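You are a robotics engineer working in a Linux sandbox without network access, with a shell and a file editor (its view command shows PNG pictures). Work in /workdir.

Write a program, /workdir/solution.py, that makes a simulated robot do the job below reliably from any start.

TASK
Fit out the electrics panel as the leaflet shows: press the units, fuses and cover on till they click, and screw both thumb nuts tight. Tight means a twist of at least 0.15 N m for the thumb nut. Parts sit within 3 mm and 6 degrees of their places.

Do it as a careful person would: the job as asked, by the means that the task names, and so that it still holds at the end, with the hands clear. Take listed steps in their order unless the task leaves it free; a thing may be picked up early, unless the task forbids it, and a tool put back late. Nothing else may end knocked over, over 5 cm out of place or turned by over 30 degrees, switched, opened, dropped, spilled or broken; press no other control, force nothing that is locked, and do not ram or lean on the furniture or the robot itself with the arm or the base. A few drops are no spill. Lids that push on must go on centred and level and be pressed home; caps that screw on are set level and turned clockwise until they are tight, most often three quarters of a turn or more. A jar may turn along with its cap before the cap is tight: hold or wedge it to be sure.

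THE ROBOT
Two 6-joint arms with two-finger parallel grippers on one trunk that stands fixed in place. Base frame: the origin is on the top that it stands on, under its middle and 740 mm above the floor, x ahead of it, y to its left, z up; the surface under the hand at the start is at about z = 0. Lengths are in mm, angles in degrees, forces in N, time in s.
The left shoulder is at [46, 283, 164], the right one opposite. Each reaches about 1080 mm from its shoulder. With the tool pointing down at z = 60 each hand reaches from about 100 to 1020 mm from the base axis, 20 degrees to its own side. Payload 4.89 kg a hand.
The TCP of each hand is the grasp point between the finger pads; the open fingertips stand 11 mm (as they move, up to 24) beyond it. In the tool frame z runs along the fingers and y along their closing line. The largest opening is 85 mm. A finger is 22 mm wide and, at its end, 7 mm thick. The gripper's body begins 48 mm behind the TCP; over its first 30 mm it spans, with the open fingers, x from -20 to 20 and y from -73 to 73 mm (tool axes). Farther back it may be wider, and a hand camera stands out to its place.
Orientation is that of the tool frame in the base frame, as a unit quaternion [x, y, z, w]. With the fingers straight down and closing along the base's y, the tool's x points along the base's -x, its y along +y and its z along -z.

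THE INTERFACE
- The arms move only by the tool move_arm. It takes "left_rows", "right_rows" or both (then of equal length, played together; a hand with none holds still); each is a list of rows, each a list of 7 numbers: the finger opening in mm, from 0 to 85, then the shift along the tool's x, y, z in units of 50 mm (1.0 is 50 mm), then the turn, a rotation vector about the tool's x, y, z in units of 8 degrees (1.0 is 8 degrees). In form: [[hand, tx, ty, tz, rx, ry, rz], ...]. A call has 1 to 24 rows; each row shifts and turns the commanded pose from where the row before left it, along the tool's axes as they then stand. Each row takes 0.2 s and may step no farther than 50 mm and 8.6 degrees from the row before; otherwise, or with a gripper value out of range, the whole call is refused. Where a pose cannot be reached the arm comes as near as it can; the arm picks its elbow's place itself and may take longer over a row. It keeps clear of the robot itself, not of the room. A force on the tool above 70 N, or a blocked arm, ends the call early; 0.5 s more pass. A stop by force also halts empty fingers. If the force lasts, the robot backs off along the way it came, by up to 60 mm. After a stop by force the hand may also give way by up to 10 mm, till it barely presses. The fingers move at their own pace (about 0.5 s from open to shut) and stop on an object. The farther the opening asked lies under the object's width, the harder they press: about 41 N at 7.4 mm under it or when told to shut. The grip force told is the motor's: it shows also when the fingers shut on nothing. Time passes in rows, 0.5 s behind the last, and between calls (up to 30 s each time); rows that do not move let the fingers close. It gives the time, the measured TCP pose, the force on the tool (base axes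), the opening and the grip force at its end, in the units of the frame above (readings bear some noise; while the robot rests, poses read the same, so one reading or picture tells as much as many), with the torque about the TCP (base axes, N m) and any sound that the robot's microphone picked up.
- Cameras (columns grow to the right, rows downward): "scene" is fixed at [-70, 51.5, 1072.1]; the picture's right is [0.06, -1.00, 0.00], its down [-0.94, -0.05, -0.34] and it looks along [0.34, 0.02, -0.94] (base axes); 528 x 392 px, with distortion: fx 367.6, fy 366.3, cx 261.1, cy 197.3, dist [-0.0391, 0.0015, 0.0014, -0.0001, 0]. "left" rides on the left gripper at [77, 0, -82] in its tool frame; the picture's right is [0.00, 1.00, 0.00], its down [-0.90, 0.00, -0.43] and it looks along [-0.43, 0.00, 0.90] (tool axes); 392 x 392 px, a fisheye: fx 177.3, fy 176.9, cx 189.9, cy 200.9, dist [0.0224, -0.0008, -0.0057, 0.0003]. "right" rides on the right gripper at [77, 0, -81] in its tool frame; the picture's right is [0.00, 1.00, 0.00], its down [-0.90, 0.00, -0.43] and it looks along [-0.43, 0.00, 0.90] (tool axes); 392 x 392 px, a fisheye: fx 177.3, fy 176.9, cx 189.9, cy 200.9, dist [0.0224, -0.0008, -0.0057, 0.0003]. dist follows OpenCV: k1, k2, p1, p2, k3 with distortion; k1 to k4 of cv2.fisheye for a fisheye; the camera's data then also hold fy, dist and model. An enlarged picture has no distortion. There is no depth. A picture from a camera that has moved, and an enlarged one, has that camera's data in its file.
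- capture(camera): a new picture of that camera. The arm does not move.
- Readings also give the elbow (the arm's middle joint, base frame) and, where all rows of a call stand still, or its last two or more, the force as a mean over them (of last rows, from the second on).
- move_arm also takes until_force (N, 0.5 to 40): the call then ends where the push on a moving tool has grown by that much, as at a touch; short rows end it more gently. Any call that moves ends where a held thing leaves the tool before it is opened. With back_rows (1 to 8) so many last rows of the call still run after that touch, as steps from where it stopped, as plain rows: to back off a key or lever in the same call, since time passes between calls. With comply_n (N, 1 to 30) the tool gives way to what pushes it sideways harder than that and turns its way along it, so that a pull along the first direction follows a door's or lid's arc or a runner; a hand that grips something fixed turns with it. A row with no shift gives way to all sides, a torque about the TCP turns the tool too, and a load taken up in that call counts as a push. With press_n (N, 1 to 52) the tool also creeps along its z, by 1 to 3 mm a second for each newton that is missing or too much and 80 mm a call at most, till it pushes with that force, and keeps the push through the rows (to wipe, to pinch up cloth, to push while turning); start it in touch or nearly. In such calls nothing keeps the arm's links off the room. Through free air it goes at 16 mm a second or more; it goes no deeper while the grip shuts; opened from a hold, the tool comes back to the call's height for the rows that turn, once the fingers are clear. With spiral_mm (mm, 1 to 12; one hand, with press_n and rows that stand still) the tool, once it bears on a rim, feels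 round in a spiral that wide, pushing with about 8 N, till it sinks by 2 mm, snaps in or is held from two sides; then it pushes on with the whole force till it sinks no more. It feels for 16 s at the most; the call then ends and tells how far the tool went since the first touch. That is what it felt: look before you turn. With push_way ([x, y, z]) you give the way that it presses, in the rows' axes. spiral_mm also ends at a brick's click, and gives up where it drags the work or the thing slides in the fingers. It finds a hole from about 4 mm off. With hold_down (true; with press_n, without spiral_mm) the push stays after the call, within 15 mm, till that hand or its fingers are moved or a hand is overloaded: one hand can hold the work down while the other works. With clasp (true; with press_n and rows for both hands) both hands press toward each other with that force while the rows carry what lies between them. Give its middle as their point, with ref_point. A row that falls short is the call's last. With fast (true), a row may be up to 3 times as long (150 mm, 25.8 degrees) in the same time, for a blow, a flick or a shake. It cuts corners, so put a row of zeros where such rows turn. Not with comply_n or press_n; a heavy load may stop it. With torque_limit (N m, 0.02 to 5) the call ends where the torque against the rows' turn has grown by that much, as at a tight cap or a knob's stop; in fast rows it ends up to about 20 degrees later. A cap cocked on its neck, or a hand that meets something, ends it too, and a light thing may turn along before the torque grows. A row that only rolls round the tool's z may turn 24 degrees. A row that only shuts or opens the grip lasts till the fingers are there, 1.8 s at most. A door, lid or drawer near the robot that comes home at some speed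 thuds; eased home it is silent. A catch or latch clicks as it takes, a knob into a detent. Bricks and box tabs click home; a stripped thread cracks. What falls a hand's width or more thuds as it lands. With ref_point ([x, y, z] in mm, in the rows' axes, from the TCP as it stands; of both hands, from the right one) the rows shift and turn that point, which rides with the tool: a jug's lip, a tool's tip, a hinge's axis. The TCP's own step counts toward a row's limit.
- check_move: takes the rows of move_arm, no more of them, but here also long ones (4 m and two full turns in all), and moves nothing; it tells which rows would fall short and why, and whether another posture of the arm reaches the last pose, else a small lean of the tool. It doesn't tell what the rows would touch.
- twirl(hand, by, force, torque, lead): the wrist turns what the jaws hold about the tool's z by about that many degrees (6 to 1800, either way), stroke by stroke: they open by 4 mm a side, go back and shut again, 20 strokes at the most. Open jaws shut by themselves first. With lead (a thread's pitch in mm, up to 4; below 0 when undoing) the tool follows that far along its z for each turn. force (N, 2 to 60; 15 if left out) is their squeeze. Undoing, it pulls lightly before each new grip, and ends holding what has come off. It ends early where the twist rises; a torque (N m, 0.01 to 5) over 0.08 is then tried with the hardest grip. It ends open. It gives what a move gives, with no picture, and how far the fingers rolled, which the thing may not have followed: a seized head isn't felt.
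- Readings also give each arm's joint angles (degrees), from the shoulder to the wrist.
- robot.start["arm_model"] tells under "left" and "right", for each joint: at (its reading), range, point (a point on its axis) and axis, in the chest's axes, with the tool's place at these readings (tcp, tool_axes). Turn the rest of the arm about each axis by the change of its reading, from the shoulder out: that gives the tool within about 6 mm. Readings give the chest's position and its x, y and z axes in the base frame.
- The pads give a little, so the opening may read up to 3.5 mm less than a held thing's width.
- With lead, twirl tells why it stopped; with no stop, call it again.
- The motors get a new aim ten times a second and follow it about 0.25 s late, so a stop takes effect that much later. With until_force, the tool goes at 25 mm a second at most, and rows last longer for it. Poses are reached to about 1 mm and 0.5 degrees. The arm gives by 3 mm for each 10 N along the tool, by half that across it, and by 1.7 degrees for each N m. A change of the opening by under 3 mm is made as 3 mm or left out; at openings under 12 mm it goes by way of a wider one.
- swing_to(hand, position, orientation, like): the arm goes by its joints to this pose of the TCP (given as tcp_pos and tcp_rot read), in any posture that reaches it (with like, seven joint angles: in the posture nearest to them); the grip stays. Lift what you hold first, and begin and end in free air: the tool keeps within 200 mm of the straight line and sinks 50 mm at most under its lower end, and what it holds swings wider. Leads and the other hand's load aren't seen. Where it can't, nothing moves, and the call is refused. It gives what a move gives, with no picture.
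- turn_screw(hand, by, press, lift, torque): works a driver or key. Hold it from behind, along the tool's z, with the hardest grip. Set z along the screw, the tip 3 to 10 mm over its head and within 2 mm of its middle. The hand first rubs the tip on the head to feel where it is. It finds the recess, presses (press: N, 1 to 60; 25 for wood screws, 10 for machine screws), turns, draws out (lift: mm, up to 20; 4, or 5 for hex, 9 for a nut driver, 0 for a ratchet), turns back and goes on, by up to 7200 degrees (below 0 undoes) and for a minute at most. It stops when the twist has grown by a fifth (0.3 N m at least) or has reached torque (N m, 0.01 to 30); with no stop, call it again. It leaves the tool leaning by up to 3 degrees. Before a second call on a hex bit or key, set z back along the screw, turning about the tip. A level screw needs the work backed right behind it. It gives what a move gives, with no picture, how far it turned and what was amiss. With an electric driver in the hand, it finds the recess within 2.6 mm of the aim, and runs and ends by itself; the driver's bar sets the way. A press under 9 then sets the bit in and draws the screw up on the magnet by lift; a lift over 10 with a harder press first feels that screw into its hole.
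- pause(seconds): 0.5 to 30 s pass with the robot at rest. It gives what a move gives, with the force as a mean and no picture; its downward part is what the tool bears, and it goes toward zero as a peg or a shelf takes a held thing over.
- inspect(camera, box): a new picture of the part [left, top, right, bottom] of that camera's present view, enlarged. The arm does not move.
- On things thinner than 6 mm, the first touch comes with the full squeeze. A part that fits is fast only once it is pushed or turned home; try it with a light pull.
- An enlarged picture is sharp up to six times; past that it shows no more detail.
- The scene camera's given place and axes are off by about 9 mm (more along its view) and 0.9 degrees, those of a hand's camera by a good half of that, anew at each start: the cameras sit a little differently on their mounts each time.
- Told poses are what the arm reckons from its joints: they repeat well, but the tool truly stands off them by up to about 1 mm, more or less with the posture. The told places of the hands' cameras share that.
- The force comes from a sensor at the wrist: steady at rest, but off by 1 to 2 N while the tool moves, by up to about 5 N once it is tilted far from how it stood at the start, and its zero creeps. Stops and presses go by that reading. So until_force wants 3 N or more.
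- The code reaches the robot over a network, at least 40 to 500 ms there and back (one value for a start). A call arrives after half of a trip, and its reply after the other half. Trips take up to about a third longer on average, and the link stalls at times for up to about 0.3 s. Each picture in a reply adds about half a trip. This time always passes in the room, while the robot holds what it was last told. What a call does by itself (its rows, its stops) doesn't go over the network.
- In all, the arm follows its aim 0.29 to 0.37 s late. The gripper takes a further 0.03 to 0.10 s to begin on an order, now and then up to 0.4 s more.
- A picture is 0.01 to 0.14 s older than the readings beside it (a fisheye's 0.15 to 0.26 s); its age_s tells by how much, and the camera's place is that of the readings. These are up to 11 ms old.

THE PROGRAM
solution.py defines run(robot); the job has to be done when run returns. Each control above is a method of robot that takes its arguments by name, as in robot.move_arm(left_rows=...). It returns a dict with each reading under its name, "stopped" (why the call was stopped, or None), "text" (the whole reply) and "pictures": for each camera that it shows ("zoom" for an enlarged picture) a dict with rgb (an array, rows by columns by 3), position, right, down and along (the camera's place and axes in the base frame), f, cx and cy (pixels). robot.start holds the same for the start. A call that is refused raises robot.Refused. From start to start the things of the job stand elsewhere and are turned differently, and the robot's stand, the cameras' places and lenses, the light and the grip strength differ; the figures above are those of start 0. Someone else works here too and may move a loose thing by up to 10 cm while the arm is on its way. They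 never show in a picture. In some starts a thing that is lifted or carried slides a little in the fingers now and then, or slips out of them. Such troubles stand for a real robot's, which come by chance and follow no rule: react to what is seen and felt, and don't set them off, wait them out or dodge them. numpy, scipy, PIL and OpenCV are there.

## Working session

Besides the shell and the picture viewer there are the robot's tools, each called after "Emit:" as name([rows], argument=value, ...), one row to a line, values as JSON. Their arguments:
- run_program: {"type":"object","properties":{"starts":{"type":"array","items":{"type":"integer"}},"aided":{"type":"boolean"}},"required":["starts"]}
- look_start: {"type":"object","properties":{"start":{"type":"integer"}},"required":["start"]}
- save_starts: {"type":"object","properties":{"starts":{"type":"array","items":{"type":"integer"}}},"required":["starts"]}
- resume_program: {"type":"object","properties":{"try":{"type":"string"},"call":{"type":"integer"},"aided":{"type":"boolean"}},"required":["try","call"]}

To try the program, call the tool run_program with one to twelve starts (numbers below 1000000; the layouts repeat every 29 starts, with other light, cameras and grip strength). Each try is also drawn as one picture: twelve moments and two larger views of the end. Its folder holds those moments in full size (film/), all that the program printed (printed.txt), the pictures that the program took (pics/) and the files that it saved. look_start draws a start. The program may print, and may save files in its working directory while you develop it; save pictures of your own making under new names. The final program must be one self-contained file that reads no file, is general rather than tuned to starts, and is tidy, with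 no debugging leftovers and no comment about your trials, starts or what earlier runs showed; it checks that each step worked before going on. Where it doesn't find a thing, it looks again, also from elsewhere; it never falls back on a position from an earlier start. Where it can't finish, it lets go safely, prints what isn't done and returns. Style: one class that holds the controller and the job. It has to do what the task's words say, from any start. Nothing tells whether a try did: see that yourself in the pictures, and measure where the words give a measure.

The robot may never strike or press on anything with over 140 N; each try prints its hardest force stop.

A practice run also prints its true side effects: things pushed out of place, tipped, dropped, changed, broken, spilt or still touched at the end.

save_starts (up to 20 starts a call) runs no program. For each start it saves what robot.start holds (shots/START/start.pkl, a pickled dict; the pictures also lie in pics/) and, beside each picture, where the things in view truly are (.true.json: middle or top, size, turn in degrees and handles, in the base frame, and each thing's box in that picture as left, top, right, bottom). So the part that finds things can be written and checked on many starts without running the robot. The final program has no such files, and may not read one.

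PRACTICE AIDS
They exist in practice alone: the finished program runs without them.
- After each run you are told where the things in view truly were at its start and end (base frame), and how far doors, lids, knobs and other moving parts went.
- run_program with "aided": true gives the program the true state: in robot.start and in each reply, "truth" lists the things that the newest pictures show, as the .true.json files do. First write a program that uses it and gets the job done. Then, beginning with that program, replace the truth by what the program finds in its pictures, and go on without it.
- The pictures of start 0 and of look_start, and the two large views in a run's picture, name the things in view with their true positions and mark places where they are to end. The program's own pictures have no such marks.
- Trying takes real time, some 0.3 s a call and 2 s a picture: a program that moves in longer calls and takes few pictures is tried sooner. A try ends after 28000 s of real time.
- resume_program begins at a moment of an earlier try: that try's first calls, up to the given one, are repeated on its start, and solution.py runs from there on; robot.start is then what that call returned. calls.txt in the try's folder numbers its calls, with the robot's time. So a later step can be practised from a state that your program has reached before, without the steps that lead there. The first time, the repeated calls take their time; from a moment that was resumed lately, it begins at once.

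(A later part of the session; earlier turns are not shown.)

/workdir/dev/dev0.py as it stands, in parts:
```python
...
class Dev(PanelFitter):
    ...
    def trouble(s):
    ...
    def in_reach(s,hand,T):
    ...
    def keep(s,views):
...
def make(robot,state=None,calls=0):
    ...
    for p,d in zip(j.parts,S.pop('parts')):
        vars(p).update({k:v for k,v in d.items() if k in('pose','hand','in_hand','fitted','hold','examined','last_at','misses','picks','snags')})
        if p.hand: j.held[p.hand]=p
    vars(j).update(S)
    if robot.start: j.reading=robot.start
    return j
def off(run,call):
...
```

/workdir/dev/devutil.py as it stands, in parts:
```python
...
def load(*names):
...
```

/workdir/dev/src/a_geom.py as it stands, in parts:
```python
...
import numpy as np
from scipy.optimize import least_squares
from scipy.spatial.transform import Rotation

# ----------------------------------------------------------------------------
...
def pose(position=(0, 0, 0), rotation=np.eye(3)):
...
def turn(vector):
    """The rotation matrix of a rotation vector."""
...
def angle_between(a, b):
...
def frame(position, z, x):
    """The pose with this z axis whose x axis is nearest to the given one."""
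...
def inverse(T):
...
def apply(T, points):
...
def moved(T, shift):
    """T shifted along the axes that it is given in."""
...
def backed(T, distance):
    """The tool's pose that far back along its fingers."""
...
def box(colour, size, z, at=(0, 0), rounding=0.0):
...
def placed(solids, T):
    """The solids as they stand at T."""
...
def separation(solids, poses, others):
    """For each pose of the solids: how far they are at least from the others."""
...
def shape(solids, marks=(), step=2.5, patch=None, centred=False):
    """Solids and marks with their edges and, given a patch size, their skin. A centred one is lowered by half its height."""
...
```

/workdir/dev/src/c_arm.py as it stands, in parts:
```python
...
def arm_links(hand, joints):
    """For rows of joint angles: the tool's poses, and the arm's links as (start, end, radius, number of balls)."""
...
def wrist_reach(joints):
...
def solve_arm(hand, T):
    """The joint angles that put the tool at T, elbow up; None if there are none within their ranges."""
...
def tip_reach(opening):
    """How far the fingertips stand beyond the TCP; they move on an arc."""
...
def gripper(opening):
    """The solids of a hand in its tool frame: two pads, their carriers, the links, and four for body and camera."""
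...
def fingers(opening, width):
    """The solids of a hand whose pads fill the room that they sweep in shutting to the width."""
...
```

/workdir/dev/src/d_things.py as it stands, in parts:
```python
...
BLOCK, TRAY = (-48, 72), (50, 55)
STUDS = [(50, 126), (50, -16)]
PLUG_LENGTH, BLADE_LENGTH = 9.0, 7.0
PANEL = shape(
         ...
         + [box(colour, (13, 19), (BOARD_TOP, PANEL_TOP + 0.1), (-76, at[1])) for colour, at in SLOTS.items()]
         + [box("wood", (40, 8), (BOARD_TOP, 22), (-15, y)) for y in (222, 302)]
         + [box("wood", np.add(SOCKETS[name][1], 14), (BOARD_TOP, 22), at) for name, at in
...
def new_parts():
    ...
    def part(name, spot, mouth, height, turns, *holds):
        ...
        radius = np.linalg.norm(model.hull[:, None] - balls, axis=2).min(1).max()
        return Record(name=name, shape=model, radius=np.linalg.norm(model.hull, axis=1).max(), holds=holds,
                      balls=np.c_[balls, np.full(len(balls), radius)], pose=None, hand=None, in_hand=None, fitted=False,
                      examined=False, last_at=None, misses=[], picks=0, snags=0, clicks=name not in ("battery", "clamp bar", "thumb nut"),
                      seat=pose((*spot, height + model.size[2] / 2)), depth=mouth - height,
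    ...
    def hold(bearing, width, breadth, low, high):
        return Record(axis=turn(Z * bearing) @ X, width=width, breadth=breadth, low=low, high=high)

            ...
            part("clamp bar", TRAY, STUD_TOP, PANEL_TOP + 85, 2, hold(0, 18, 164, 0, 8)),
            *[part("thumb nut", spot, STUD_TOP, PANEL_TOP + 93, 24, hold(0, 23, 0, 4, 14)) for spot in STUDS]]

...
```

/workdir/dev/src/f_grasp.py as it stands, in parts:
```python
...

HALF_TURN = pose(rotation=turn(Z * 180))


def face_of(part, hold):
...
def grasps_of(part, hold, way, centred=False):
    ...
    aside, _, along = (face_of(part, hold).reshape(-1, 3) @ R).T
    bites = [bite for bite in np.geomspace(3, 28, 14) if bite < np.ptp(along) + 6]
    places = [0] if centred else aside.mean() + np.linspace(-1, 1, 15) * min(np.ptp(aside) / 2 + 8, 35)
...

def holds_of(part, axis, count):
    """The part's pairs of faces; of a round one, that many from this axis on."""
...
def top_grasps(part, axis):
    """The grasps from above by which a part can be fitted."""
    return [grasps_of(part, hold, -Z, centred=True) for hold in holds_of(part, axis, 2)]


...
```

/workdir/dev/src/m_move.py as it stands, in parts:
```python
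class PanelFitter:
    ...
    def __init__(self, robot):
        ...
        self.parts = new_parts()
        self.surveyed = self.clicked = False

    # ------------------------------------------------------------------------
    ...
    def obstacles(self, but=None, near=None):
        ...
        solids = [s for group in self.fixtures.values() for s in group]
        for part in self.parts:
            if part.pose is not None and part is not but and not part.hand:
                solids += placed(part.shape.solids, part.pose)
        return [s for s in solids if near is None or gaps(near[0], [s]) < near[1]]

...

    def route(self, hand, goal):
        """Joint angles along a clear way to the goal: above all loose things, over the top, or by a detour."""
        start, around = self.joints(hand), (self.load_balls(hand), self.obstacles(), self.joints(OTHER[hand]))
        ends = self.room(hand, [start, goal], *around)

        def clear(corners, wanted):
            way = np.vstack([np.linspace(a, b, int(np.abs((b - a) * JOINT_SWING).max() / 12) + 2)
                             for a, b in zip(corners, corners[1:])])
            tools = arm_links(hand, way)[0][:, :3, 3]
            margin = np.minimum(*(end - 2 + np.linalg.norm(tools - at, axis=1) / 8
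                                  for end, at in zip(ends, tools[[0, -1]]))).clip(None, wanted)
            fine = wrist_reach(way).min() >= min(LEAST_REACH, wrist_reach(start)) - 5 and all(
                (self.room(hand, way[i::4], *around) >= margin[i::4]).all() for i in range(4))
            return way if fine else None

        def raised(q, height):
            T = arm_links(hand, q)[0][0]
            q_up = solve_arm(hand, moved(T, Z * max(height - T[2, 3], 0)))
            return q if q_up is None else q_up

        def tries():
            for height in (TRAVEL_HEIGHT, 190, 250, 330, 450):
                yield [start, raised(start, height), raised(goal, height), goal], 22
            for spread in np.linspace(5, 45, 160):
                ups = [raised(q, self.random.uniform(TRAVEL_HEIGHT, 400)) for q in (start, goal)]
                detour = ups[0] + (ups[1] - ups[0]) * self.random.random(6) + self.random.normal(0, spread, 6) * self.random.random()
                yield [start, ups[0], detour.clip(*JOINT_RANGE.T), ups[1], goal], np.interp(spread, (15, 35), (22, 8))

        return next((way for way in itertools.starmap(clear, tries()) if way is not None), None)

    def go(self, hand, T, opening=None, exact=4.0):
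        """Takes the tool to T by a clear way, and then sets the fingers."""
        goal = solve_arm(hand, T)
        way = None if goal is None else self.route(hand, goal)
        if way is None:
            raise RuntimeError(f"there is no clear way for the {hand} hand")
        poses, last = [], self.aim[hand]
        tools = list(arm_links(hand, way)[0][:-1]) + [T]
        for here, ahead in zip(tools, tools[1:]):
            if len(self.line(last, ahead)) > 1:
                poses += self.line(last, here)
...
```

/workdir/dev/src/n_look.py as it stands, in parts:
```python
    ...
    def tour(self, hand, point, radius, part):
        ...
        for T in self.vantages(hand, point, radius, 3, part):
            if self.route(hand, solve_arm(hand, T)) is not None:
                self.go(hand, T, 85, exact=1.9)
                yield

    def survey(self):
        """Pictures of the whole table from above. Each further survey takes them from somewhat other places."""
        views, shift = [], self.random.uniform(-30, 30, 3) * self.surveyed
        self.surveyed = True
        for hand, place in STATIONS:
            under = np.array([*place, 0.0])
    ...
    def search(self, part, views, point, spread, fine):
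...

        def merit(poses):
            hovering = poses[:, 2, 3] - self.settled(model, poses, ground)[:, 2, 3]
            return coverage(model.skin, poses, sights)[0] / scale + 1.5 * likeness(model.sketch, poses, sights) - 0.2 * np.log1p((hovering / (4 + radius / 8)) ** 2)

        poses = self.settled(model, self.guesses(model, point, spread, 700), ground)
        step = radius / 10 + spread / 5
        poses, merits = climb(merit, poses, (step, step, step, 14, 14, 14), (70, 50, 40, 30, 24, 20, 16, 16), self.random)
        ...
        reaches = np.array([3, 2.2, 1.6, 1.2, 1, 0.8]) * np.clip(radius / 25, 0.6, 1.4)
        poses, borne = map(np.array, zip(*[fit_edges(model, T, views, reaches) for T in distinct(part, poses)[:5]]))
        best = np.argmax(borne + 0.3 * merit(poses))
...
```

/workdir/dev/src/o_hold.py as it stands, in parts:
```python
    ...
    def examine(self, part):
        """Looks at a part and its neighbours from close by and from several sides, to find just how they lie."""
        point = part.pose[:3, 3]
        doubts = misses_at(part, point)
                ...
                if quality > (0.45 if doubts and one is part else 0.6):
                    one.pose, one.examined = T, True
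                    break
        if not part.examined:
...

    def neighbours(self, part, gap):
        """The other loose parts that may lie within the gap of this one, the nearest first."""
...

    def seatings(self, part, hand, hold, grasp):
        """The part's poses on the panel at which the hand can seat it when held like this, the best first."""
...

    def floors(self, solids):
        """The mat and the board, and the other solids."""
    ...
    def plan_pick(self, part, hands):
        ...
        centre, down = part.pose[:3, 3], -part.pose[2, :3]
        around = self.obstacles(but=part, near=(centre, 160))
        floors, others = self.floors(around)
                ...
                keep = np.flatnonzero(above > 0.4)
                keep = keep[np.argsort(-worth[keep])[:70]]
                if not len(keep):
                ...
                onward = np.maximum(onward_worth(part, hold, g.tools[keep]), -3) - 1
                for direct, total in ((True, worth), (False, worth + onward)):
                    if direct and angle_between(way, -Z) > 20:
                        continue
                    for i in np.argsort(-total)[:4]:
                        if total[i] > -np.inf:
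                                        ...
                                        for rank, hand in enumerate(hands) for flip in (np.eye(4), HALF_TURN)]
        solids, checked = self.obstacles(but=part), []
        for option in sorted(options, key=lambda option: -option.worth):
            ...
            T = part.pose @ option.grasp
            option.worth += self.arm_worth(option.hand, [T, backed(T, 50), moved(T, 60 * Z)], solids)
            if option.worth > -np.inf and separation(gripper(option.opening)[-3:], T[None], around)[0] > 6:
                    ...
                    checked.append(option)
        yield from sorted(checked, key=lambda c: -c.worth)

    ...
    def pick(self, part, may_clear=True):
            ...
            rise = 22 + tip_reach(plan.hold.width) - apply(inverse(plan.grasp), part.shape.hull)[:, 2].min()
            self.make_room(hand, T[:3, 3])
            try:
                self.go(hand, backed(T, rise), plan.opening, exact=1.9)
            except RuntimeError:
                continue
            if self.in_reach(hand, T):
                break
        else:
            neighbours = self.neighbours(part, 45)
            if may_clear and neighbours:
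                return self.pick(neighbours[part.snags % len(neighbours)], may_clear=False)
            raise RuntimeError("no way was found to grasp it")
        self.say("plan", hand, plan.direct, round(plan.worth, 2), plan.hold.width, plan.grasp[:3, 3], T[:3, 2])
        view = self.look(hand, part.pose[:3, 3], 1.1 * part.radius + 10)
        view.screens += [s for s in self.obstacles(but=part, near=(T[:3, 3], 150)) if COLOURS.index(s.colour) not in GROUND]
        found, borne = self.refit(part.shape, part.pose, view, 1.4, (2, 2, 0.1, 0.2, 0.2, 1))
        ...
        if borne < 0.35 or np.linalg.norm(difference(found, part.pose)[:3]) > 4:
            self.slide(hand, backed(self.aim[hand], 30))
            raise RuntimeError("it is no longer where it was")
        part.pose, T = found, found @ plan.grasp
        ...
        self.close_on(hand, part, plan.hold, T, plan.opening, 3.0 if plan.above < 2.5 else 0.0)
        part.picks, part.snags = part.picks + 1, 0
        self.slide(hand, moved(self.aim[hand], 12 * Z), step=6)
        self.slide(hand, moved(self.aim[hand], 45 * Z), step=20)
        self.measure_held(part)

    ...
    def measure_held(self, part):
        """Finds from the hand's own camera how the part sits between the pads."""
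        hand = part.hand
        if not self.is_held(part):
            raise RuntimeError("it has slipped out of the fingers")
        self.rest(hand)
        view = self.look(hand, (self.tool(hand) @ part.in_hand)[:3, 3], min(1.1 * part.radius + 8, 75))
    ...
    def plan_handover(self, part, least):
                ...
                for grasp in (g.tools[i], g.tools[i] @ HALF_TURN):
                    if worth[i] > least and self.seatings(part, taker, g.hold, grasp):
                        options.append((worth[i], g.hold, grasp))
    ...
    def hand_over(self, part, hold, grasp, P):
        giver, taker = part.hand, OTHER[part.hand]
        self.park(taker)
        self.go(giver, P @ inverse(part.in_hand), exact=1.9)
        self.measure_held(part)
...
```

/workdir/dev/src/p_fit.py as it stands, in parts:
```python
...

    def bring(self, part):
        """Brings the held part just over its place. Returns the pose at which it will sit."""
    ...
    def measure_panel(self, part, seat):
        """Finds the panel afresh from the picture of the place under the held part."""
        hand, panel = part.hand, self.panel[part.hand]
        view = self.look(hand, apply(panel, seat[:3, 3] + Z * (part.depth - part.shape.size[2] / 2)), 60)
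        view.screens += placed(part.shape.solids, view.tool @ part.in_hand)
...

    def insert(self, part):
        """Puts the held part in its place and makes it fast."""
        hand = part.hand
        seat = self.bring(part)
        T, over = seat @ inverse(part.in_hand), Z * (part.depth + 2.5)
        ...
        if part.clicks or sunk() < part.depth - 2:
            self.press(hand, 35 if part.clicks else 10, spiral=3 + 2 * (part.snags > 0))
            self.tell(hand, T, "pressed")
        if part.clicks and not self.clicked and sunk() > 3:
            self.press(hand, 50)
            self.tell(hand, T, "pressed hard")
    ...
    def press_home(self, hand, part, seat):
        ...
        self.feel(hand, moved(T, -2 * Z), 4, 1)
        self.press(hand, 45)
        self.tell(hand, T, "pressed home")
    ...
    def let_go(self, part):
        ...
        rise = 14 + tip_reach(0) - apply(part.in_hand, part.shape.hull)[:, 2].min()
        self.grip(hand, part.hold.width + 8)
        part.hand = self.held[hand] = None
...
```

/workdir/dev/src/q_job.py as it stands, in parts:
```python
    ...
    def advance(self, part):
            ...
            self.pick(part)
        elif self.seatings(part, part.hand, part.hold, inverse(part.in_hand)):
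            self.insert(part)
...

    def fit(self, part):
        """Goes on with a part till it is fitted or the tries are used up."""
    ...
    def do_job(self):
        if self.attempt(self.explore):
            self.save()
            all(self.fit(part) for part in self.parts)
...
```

View /workdir/dev/a.png

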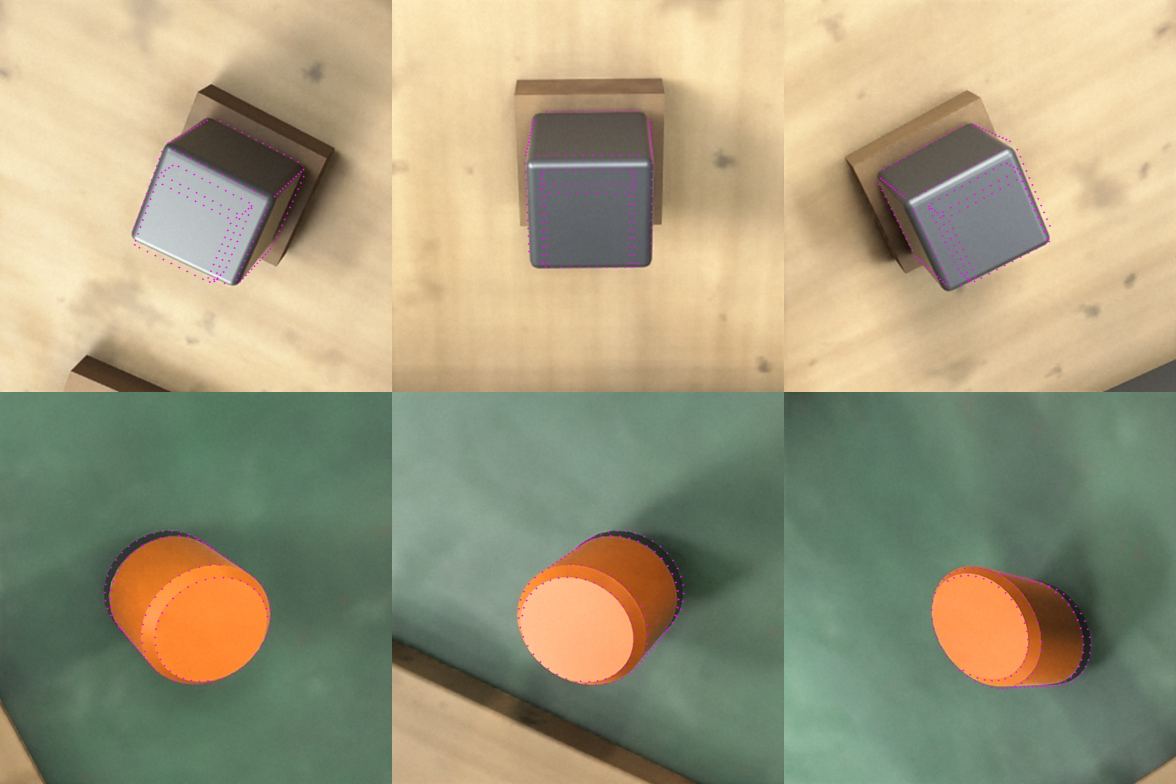

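```bash
cd /workdir/dev; python - <<'E'
import pickle
D=pickle.load(open('/workdir/data2/2.pkl','rb'))
for t in D['truth']:
    if 'basket' in t['name'] or 'shirt' in t['name'] or 'batt' in t['name']: print({k:v for k,v in t.items() if k in('name','size','centre','top','yaw')})

p='/workdir/dev/src/a_geom.py'; s=open(p).read()
s=s.replace("from scipy.optimize import least_squares\n","from scipy.optimize import least_squares\nfrom scipy.sparse.csgraph import dijkstra\n")
open(p,'w').write(s)

p='/workdir/dev/src/m_move.py'; s=open(p).read()
old=s[s.index("    def route(self"):s.index("    def go(self")]
s=s.replace(old,'''    def route(self, hand, goal):
        """Joint angles along a clear way to the goal that keeps above all loose things; None if none is found."""
        ends = np.array([self.joints(hand), goal])
        around = self.load_balls(hand), self.obstacles(), self.joints(OTHER[hand])
        rooms, tools = self.room(hand, ends, *around), arm_links(hand, ends)[0]

        def clear(joints, wanted):
            places = arm_links(hand, joints)[0][:, :3, 3]
            away = places[:, None] - tools[:, :3, 3]
            margin = (rooms - 2 + np.linalg.norm(away, axis=2) * wanted / 180).min(1).clip(None, wanted)
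            high = (places[:, 2] > TRAVEL_HEIGHT - 15) | (np.linalg.norm(away[..., :2], axis=2).min(1) < 15)
            steady = wrist_reach(joints) > min(LEAST_REACH, wrist_reach(ends[0])) - 5
            return high & steady & (self.room(hand, joints, *around) >= margin)

        def leg(a, b):
            return np.linspace(a, b, int(np.abs((b - a) * JOINT_SWING).max() / 12) + 2)

        raised = [solve_arm(hand, moved(T, Z * (height - T[2, 3])))
                  for T in tools for height in (TRAVEL_HEIGHT, 190, 250, 330, 450) if height > T[2, 3]]
        known = np.array([*ends, *(q for q in raised if q is not None)])
        for count, wanted in ((0, 22), (200, 22), (300, 10)):
            shares = self.random.uniform(-0.3, 1.3, (count, 1)).clip(0, 1)
            extra = ends[0] + shares * (ends[1] - ends[0]) + self.random.normal(0, 35, (count, 6)) * self.random.random((count, 1))
            nodes = np.vstack([known, extra.clip(*JOINT_RANGE.T)])
            nodes = np.vstack([ends, nodes[2:][clear(nodes, wanted)[2:]]])
            lengths = np.linalg.norm((nodes[:, None] - nodes) * JOINT_SWING, axis=2) + 40
            checked = set()
            while len(checked) < 400:
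                before = dijkstra(lengths, indices=1, return_predecessors=True)[1]
                path = [0]
                while path[-1] not in (1, -9999):
                    path.append(before[path[-1]])
                if path[-1] != 1:
                    break
                for a, b in set(zip(path, path[1:])) - checked:
                    checked.add((a, b))
                    way = leg(nodes[a], nodes[b])
                    if not all(clear(some, wanted).all() for some in (way[len(way) // 8 // 2::len(way) // 8 + 1], way)):
                        lengths[a, b] = lengths[b, a] = np.inf
                if np.isfinite(lengths[path[:-1], path[1:]]).all():
                    return np.vstack([leg(nodes[a], nodes[b]) for a, b in zip(path, path[1:])])
        return None

''')
s=s.replace('''        """Takes the tool to T by a clear way, and then sets the fingers."""
        goal = solve_arm(hand, T)
''','''        """Takes the tool to T by a clear way. The fingers narrow before it, or widen after it."""
        if opening is not None and opening < self.jaws[hand]:
            self.grip(hand, opening)
        goal = solve_arm(hand, T)
''')
s=s.replace("< 430:","< 380:")
s=s.replace("        self.surveyed = self.clicked = False\n","        self.surveyed = self.clicked = False\n")
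open(p,'w').write(s)

p='/workdir/dev/src/d_things.py'; s=open(p).read()
s=s.replace('''STUDS = [''','''HOLDERS = {"ignition unit": (75, -225), "regulator": (75, -320), "flasher": (-20, -320), "relay": (-20, -225)}
BAR_REST, HOLDER_TOP = (-15, 262), 22.0
STUDS = [''',1)
old=s[s.index('''         + [box("wood", (40, 8)'''):s.index("PLATE =")]
s=s.replace(old,'''         + [box("wood", (40, 8), (BOARD_TOP, HOLDER_TOP), np.add(BAR_REST, (0, y))) for y in (40, -40)]
         + [box("wood", np.add(SOCKETS[name][1], 14), (BOARD_TOP, HOLDER_TOP), at) for name, at in HOLDERS.items()])
''')
s=s.replace('''        return Record(name=name, shape=model,''','''        homes = {**{key: (*at, HOLDER_TOP - PLUG_LENGTH) for key, at in HOLDERS.items()}, "clamp bar": (*BAR_REST, HOLDER_TOP)}
        home = pose(homes[name] + Z * model.size[2] / 2) if name in homes else None
        return Record(name=name, shape=model, home=home,''')
s=s.replace("picks=0, snags=0,","picks=0, passes=0, snags=0,")
s=s.replace("low=low, high=high)","low=low, high=high, deepest=np.inf)")
s=s.replace("PANEL_TOP + 93, 24,","PANEL_TOP + 93, 12,")
open(p,'w').write(s)

p='/workdir/dev/src/n_look.py'; s=open(p).read()
s=s.replace('''        def merit(poses):
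            hovering = poses[:, 2, 3] - self.settled(model, poses, ground)[:, 2, 3]
''','''        homes = [] if part.home is None else [self.panel[views[0].hand] @ part.home]
        homes = [T for T in homes if np.linalg.norm(T[:3, 3] - point) < radius]

        def merit(poses):
            hovering = np.abs(poses[:, 2, 3] - self.settled(model, poses, ground)[:, 2, 3])
            for T in homes:
                hovering = np.minimum(hovering, np.linalg.norm(poses[:, :3, 3] - T[:3, 3], axis=1))
''')
s=s.replace('''        poses = self.settled(model, self.guesses(model, point, spread, 700), ground)
''','''        poses = np.array([*self.settled(model, self.guesses(model, point, spread, 700), ground), *homes * 3])
''')
s=s.replace("for T in distinct(part, poses)[:5]]","for T in distinct(part, poses)[:5] + homes]")
old=s[s.index("            if self.route(hand, solve_arm(hand, T)) is not None:"):s.index("    def survey(self")]
s=s.replace(old,'''            try:
                self.go(hand, T, 85, exact=1.9)
            except RuntimeError:
                self.trouble()
                continue
            yield

''')
open(p,'w').write(s)

p='/workdir/dev/src/f_grasp.py'; s=open(p).read()
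old=s[s.index("    bites = [bite"):s.index("def holds_of")]
s=s.replace(old,'''    bites = [bite for bite in np.geomspace(3.5, 28, 14) if bite < np.ptp(along) + 6]
    places = [0] if centred else aside.mean() + np.linspace(-1, 1, 15) * min(np.ptp(aside) / 2 + 8, 35)
    tools = np.array([pose(R @ (s, 0, along.min() + bite - tip_reach(hold.width)), R) for bite in bites for s in places])
    worth = firmness(part, hold, tools) - 0.5 * np.maximum(5 - np.repeat(bites, len(places)), 0)
    return Record(hold=hold, tools=tools[worth > -np.inf], worth=worth[worth > -np.inf])


def can_fit_by(part, hold, grasps, slack=0.0):
    """Which grasps come from above, near the part's middle, and no deeper than its place allows."""
    nut, tips = part.name == "thumb nut", grasps[:, :3, 3] + grasps[:, :3, 2] * tip_reach(hold.width)
    lean, off = angle_between(grasps[:, :3, 2], -Z), np.linalg.norm((tips - 5 * grasps[:, :3, 2])[:, :2], axis=1)
    bite = part.shape.size[2] / 2 - tips[:, 2] + 8 * np.sin(np.radians(lean))
    return (lean < (6 if nut else 20)) & (off < (1.5 if nut else 8) + slack / 2) & (bite < hold.deepest + slack)


''')
s=s.replace('''    return [grasps_of(part, hold, -Z, centred=True) for hold in holds_of(part, axis, 2)]
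''','''    groups = [grasps_of(part, hold, -Z, centred=True) for hold in holds_of(part, axis, 2)]
    return [Record(hold=g.hold, tools=g.tools[fine], worth=g.worth[fine])
            for g in groups for fine in [can_fit_by(part, g.hold, g.tools)] if fine.any()]
''')
open(p,'w').write(s)

p='/workdir/dev/src/o_hold.py'; s=open(p).read()
old=s[s.index("    def seatings(self"):s.index("    def floors(self")]
s=s.replace(old,'''    def finger_room(self, part, hold, tools):
        """The gaps between the fingers, as they let go at these poses on the panel, and all that is fitted before the part."""
        earlier = itertools.takewhile(lambda other: other is not part, self.parts)
        solids = PANEL.solids + BOARD[:2] + [s for other in earlier for s in placed(other.shape.solids, other.seat)]
        return separation(fingers(hold.width + RELEASE, hold.width), tools, solids)

    def limit_bites(self, part):
        """Works out how deep the fingers may take the part from above and still have room at its place."""
        bites = np.arange(2, 34, 0.5)
        for hold in part.holds:
            grasps = np.array([frame(Z * (part.shape.size[2] / 2 - bite + tip_reach(hold.width)), -Z, np.cross(hold.axis, -Z))
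                               for bite in bites])
            free = np.max([self.finger_room(part, hold, part.seat @ turned @ grasps) for turned in part.turns[:3]], 0) > 0.3
            hold.deepest = bites[np.argmin(np.r_[free, False]) - 1] - 1.5 if free[0] else 0

    def seatings(self, part, hand, hold, grasp, slack=0.0):
        """Yields the part's poses on the panel at which the hand can seat it when held like this, with their worths."""
        if can_fit_by(part, hold, grasp[None], slack)[0]:
            seats = part.seat @ np.array(part.turns)
            solids = self.obstacles(but=part, near=(apply(self.panel[hand], part.seat[:3, 3]), 400))
            for seat, gap in zip(seats, self.finger_room(part, hold, seats @ grasp)):
                T = self.panel[hand] @ seat @ grasp
                worth = self.arm_worth(hand, [T, moved(T, 60 * Z)], solids) if gap > 0.2 - slack / 2 else -np.inf
                if worth > -np.inf:
                    yield worth + min(gap, 3) / 4, seat

    def best_seating(self, part):
        """How the held part is best set on the panel; None if it cannot be."""
        options = self.seatings(part, part.hand, part.hold, inverse(part.in_hand), slack=3.0)
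        return max(options, key=lambda option: option[0], default=(0, None))[1]

''')
s=s.replace('''                for direct, total in ((True, worth), (False, worth + onward)):
                    if direct and angle_between(way, -Z) > 20:
                        continue
''','''                at_once = np.where(can_fit_by(part, hold, g.tools[keep]), worth, -np.inf)
                for direct, total in ((True, at_once), (False, worth + onward)):
''')
s=s.replace("keep = keep[np.argsort(-worth[keep])[:70]]","keep = keep[np.argsort(-worth[keep] - can_fit_by(part, hold, g.tools[keep]))[:70]]")
old=s[s.index("            option.worth += self.arm_worth(option.hand"):s.index("        yield from sorted(checked")]
s=s.replace(old,'''            line = np.array([backed(T, distance) for distance in (0, 25, 50, 90, 130)])
            option.worth += self.arm_worth(option.hand, [*line[::2], moved(T, 60 * Z)], solids)
            if option.worth > -np.inf:
                whole = gripper(option.opening)
                spare = min(separation(whole[-3:], line, around).min() - 6, separation(whole, line, bases).min() - 18,
                            separation(whole, line[1:], others).min() - 2)
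                if spare > 0 and (not option.direct or any(self.seatings(part, option.hand, option.hold, option.grasp))):
                    option.worth -= max(8 - spare, 0) / 16
                    checked.append(option)
''')
s=s.replace("solids, checked = self.obstacles(but=part), []","solids, bases, checked = self.obstacles(but=part), STAND[-4:], []")
s=s.replace("around = self.obstacles(but=part, near=(centre, 160))","around = self.obstacles(but=part, near=(centre, 220))")
old=s[s.index("            self.make_room(hand, T[:3, 3])\n            try:"):s.index("        else:\n            neighbours")]
s=s.replace(old,'''            self.make_room(hand, T[:3, 3])
            line = [backed(T, distance) for distance in np.linspace(rise, max(rise, 130), 4)]
            rooms = self.room(hand, [solve_arm(hand, T) for T in line], hand_balls(plan.opening), self.obstacles(but=part))
            outside = line[np.argmax(rooms.clip(None, 12))]
            try:
                self.go(hand, outside, plan.opening)
            except RuntimeError:
                self.trouble()
                continue
            if self.in_reach(hand, T):
                break
''')
s=s.replace('''        view = self.look(hand, part.pose[:3, 3], 1.1 * part.radius + 10)
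        view.screens += [s for s in self.obstacles(but=part, near''','''        self.slide(hand, line[0], step=25, exact=1.9)
        view = self.look(hand, part.pose[:3, 3], 1.1 * part.radius + 10)
        view.screens += [s for s in self.obstacles(but=part, near''')
s=s.replace('''            self.slide(hand, backed(self.aim[hand], 30))
''','''            self.slide(hand, outside, step=25)
''')
s=s.replace('''        part.picks, part.snags = part.picks + 1, 0
        self.slide(hand, moved(self.aim[hand], 12 * Z), step=6)
        self.slide(hand, moved(self.aim[hand], 45 * Z), step=20)
''','''        part.picks, part.passes, part.snags = part.picks + 1, 0, 0
        self.slide(hand, moved(self.aim[hand], 12 * Z), step=6)
        self.slide(hand, moved(outside, 12 * Z), step=20)
''')
s=s.replace("if worth[i] > least and self.seatings(part, taker, g.hold, grasp):","if worth[i] > least and any(self.seatings(part, taker, g.hold, grasp)):")
s=s.replace('''        self.park(taker)
        self.go(giver''','''        part.passes += 1
        if self.joints(taker)[0] < 100:
            self.park(taker)
        self.go(giver''')
s=s.replace('''                    one.pose, one.examined = T, True
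''','''                    one.pose, one.examined = self.tidied(one, T), True
''')
s=s.replace('''    def neighbours(self''','''    def tidied(self, part, T):
        """Settles what pictures do not tell: the bar is alike on both sides, and an upright flasher hides its plug."""
        if part.name == "clamp bar" and T[2, 2] < 0:
            return T @ pose(rotation=turn(Y * 180))
        if part.name == "flasher" and T[2, 2] > 0.9:
            return frame(T[:3, 3], T[:3, 2], part.pose[:3, 0])
        return T

    def neighbours(self''')
open(p,'w').write(s)

p='/workdir/dev/src/f_grasp.py'; s=open(p).read()
s=s.replace("HALF_TURN = pose(rotation=turn(Z * 180))\n","HALF_TURN = pose(rotation=turn(Z * 180))\nRELEASE = 6.0  # how much wider than a part the fingers open to let go of it\n")
open(p,'w').write(s)

p='/workdir/dev/src/p_fit.py'; s=open(p).read()
s=s.replace('''    def bring(self, part):''','''    def bring(self, part, seat):''').replace('''        hand = part.hand
        seat = self.seatings(part, hand, part.hold, inverse(part.in_hand))[0]
        panel = self.panel[hand]
''','''        hand, panel = part.hand, self.panel[part.hand]
''')
s=s.replace("    def insert(self, part):","    def insert(self, part, seat):").replace("seat = self.bring(part)","seat = self.bring(part, seat)")
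s=s.replace("self.press(hand, 35 if part.clicks","self.press(hand, 30 if part.clicks").replace("self.press(hand, 50)","self.press(hand, 45)")
s=s.replace("self.grip(hand, part.hold.width + 8)","self.grip(hand, part.hold.width + RELEASE + 0.5)")
open(p,'w').write(s)

p='/workdir/dev/src/q_job.py'; s=open(p).read()
old=s[s.index("        elif self.seatings("):s.index("    def fit(self")]
s=s.replace(old,'''        elif (seat := self.best_seating(part)) is not None:
            self.insert(part, seat)
        elif part.passes < 3 and (plan := self.plan_handover(part, -1.3 - 0.4 * part.picks)):
            self.hand_over(part, *plan)
        else:
            self.put_down(part)

''')
s=s.replace('''        if self.attempt(self.explore):
''','''        for part in self.parts:
            self.limit_bites(part)
        if self.attempt(self.explore):
''')
open(p,'w').write(s)
p='/workdir/dev/dev0.py'; s=open(p).read()
s=s.replace("'picks','snags')","'picks','passes','snags')").replace("    vars(j).update(S)\n","    vars(j).update(S)\n    for p in j.parts: j.limit_bites(p)\n")
open(p,'w').write(s)
E
python - <<'E'
from dev0 import *
t0=time.time(); j=off('022_start2',456); print(time.time()-t0,[(p.name,[h.deepest for h in p.holds]) for p in j.parts])
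E
python t_plan.py 022_start2 456 6 11 12 2>&1 | cut -c1-150
```

```text
{'name': 'bike battery', 'centre': [439.0, 243.0, 58.0], 'size': [113.0, 46.0, 91.0], 'yaw': -19.0}
{'name': 'battery clamp bar', 'centre': [348.0, 217.0, 26.0], 'size': [164.0, 18.0, 8.0], 'yaw': -90.0}
{'name': 'blue work shirt', 'centre': [341.0, 490.0, 48.0]}
{'name': 'orange washing basket', 'centre': [318.0, 483.0, 43.0], 'size': [230.0, 300.0, 85.0], 'yaw': -94.0}
2.379793643951416 [('ignition unit', [np.float64(32.0), 0]), ('regulator', [np.float64(32.0), np.float64(32.0)]), ('flasher', [np.float64(32.0)]), ('relay', [np.float64(26.0), np.float64(26.0)]), ('red fuse', [np.float64(10.5), np.float64(10.5)]), ('blue fuse', [np.float64(10.5), np.float64(10.5)]), ('yellow fuse', [np.float64(10.5), np.float64(10.5)]), ('green fuse', [np.float64(10.5), np.float64(10.5)]), ('cover', [np.float64(23.5)]), ('battery', [np.float64(32.0)]), ('clamp bar', [np.float64(6.0)]), ('thumb nut', [np.float64(32.0)]), ('thumb nut', [np.float64(32.0)])]
yellow fuse [178.8 298.    9. ] [0.4 0.8 0.4] {'left': array([122.2, -15.2,  50.2,  35. ,  90.1,  60. ]), 'right': array([ 68.4,  43.8,  66.9, 103.2, 
thumb nut [ 203.7 -110.1   19.1] [-0.1 -0.   1. ] {'left': array([122.2, -15.2,  50.2,  35. ,  90.1,  60. ]), 'right': array([ 68.4,  43.8,  66.9, 103
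left True -1.37 23 37.0 z [  0.6   0.4 -10. ] x [-8.5 -5.2 -0.7] base [185.] room [-54.] False 13
left True -1.37 23 37.0 z [  0.6   0.4 -10. ] x [8.5 5.2 0.7] base [215.] room [-54.] False 16
left True -1.37 23 37.0 z [  0.6   0.4 -10. ] x [10.   0.3  0.6] base [206.] room [-54.] False 21
left True -1.37 23 37.0 z [  0.6   0.4 -10. ] x [-10.   -0.3  -0.6] base [206.] room [-54.] False 24
left True -1.37 23 37.0 z [  0.6   0.4 -10. ] x [ 8.8 -4.8  0.4] base [200.] room [-54.] False 28
left True -1.37 23 37.0 z [  0.6   0.4 -10. ] x [-8.8  4.8 -0.4] base [200.] room [-54.] False 31
left True -1.37 23 37.0 z [  0.6   0.4 -10. ] x [-5.3  8.5 -0. ] base [209.] room [-54.] False 34
left True -1.37 23 37.0 z [  0.6   0.4 -10. ] x [-0.3 10.   0.4] base [213.] room [-54.] False 38
thumb nut [148.  323.5   9.3] [ 0. -0.  1.] {'left': array([122.2, -15.2,  50.2,  35. ,  90.1,  60. ]), 'right': array([ 68.4,  43.8,  66.9, 103.2,  8
right False -5.84 23 37.0 z [ 0.2  2.1 -9.8] x [-0.9 -9.7 -2.1] base [23.] room [18.] True 5
right False -5.86 23 37.0 z [ 0.2  2.1 -9.8] x [-0.9 -9.7 -2.1] base [23.] room [18.] True 6
right False -5.87 23 37.0 z [ 0.2  2.1 -9.8] x [-0.9 -9.7 -2.1] base [23.] room [18.] True 6
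right False -5.92 23 37.0 z [ 0.2  2.1 -9.8] x [-0.9 -9.7 -2.1] base [23.] room [18.] True 6
right False -6.11 23 37.0 z [-1.8  3.8 -9.1] x [ 3.8 -8.2 -4.2] base [36.] room [23.] True 6
right False -6.11 23 37.0 z [-1.8  3.8 -9.1] x [ 3.8 -8.2 -4.2] base [34.] room [23.] True 6
right False -6.15 23 37.0 z [-1.8  3.8 -9.1] x [ 3.8 -8.2 -4.2] base [32.] room [23.] True 6
right False -6.15 23 37.0 z [-1.8  3.8 -9.1] x [ 3.8 -8.2 -4.2] base [38.] room [23.] True 6
```

```bash
cd /workdir/dev; ls -la . src; wc -l src/*.py; ls /workdir/runs | tail -20
```

```text
.:
total 15264
drwxr-xr-x 4 agent agent    4096 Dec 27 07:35 .
drwxr-xr-x 9 agent agent    4096 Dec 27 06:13 ..
drwxr-xr-x 2 agent agent    4096 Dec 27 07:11 __pycache__
-rw-r--r-- 1 agent agent 1016496 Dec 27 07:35 a.png
-rw-r--r-- 1 agent agent   25016 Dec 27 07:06 a.png.pk
-rw-r--r-- 1 agent agent   14759 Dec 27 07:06 b.png.pk
-rw-r--r-- 1 agent agent    1275 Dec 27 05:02 ba0.py
-rw-r--r-- 1 agent agent    2593 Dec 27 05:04 ba1.py
-rw-r--r-- 1 agent agent 2083927 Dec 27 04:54 c.png
-rw-r--r-- 1 agent agent    5774 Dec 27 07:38 dev0.py
-rw-r--r-- 1 agent agent    3435 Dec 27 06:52 devutil.py
-rw-r--r-- 1 agent agent    2141 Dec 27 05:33 gather.py
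-rw-r--r-- 1 agent agent     244 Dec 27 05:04 he0.pkl
-rw-r--r-- 1 agent agent    2507 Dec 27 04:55 kin.py
-rw-r--r-- 1 agent agent     343 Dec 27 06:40 lg.sh
-rw-r--r-- 1 agent agent    4778 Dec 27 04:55 lib0.py
-rw-r--r-- 1 agent agent 2498935 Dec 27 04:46 m0.png
-rw-r--r-- 1 agent agent 2506293 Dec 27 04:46 m1.png
-rw-r--r-- 1 agent agent 2488887 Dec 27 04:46 m2.png
-rw-r--r-- 1 agent agent 2562478 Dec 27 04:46 m3.png
-rw-r--r-- 1 agent agent 2176441 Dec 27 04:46 m4.png
-rw-r--r-- 1 agent agent     921 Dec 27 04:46 mont.py
-rw-r--r-- 1 agent agent     821 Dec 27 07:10 o1.txt
-rw-r--r-- 1 agent agent     736 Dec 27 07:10 o2.txt
-rw-r--r-- 1 agent agent     353 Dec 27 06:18 ov.py
-rw-r--r-- 1 agent agent    1827 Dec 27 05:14 panel.pkl
-rw-r--r-- 1 agent agent    4730 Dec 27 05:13 panelfit.py
-rw-r--r-- 1 agent agent    2176 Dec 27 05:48 shapes0.py
-rw-r--r-- 1 agent agent     957 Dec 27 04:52 sheet.py
drwxr-xr-x 2 agent agent    4096 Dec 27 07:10 src
-rw-r--r-- 1 agent agent    1012 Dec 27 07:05 t_arb.py
-rw-r--r-- 1 agent agent     849 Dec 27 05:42 t_cal.py
-rw-r--r-- 1 agent agent    1483 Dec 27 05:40 t_col0.py
-rw-r--r-- 1 agent agent    2614 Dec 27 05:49 t_dims.py
-rw-r--r-- 1 agent agent     402 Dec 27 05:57 t_ev.py
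-rw-r--r-- 1 agent agent     401 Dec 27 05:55 t_fix.py
-rw-r--r-- 1 agent agent    1275 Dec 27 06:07 t_fix2.py
-rw-r--r-- 1 agent agent     881 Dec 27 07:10 t_fx.py
-rw-r--r-- 1 agent agent    1149 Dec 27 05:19 t_grip.py
-rw-r--r-- 1 agent agent     156 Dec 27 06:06 t_grip2.py
-rw-r--r-- 1 agent agent    1548 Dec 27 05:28 t_guard.py
-rw-r--r-- 1 agent agent    1408 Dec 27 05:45 t_init.py
-rw-r--r-- 1 agent agent    2955 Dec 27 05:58 t_label.py
-rw-r--r-- 1 agent agent     497 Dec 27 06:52 t_leaf.py
-rw-r--r-- 1 agent agent     478 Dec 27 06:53 t_leaf2.py
-rw-r--r-- 1 agent agent    1281 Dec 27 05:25 t_ortho.py
-rw-r--r-- 1 agent agent    1352 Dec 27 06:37 t_pad.py
-rw-r--r-- 1 agent agent     810 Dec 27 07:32 t_plan.py
-rw-r--r-- 1 agent agent     384 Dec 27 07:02 t_q.py
-rw-r--r-- 1 agent agent     400 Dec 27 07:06 t_q2.py
-rw-r--r-- 1 agent agent     998 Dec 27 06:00 t_search.py
-rw-r--r-- 1 agent agent     473 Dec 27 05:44 t_show.py
-rw-r--r-- 1 agent agent     526 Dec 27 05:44 t_show2.py
-rw-r--r-- 1 agent agent    1612 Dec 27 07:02 t_spot.py
-rw-r--r-- 1 agent agent    1551 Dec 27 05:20 t_stand.py
-rw-r--r-- 1 agent agent     279 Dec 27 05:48 t_stud.py
-rw-r--r-- 1 agent agent    1545 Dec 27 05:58 t_train.py
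-rw-r--r-- 1 agent agent    1408 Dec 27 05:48 t_tray.py
-rw-r--r-- 1 agent agent     909 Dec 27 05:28 t_tri.py
-rw-r--r-- 1 agent agent     211 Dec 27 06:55 t_view.py
-rw-r--r-- 1 agent agent     616 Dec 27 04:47 truth.py
-rw-r--r-- 1 agent agent    5405 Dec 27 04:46 truth.txt
-rw-r--r-- 1 agent agent     325 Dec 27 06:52 two.sh

src:
total 128
drwxr-xr-x 2 agent agent  4096 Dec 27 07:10 .
drwxr-xr-x 4 agent agent  4096 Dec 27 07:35 ..
-rw-r--r-- 1 agent agent 12127 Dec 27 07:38 a_geom.py
-rw-r--r-- 1 agent agent  5971 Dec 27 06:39 b_edge.py
-rw-r--r-- 1 agent agent  9189 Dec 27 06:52 c_arm.py
-rw-r--r-- 1 agent agent  8110 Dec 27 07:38 d_things.py
-rw-r--r-- 1 agent agent  8341 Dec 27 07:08 e_regions.py
-rw-r--r-- 1 agent agent  4286 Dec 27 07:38 f_grasp.py
-rw-r--r-- 1 agent agent 11511 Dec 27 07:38 m_move.py
-rw-r--r-- 1 agent agent 16151 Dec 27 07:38 n_look.py
-rw-r--r-- 1 agent agent 18274 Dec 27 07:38 o_hold.py
-rw-r--r-- 1 agent agent  7593 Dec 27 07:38 p_fit.py
-rw-r--r-- 1 agent agent  2543 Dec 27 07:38 q_job.py
   263 src/a_geom.py
   112 src/b_edge.py
   163 src/c_arm.py
   118 src/d_things.py
   151 src/e_regions.py
    77 src/f_grasp.py
   223 src/m_move.py
   262 src/n_look.py
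   300 src/o_hold.py
   143 src/p_fit.py
    66 src/q_job.py
  1878 total
013_start9
014_start0
015_start1
016_start1
017_start1
018_start1
019_start1
020_start15
020_start17
020_start19
020_start23
020_start24
020_start25
020_start3
020_start7
021_start1
022_start11
022_start2
022_start5
022_start8
```

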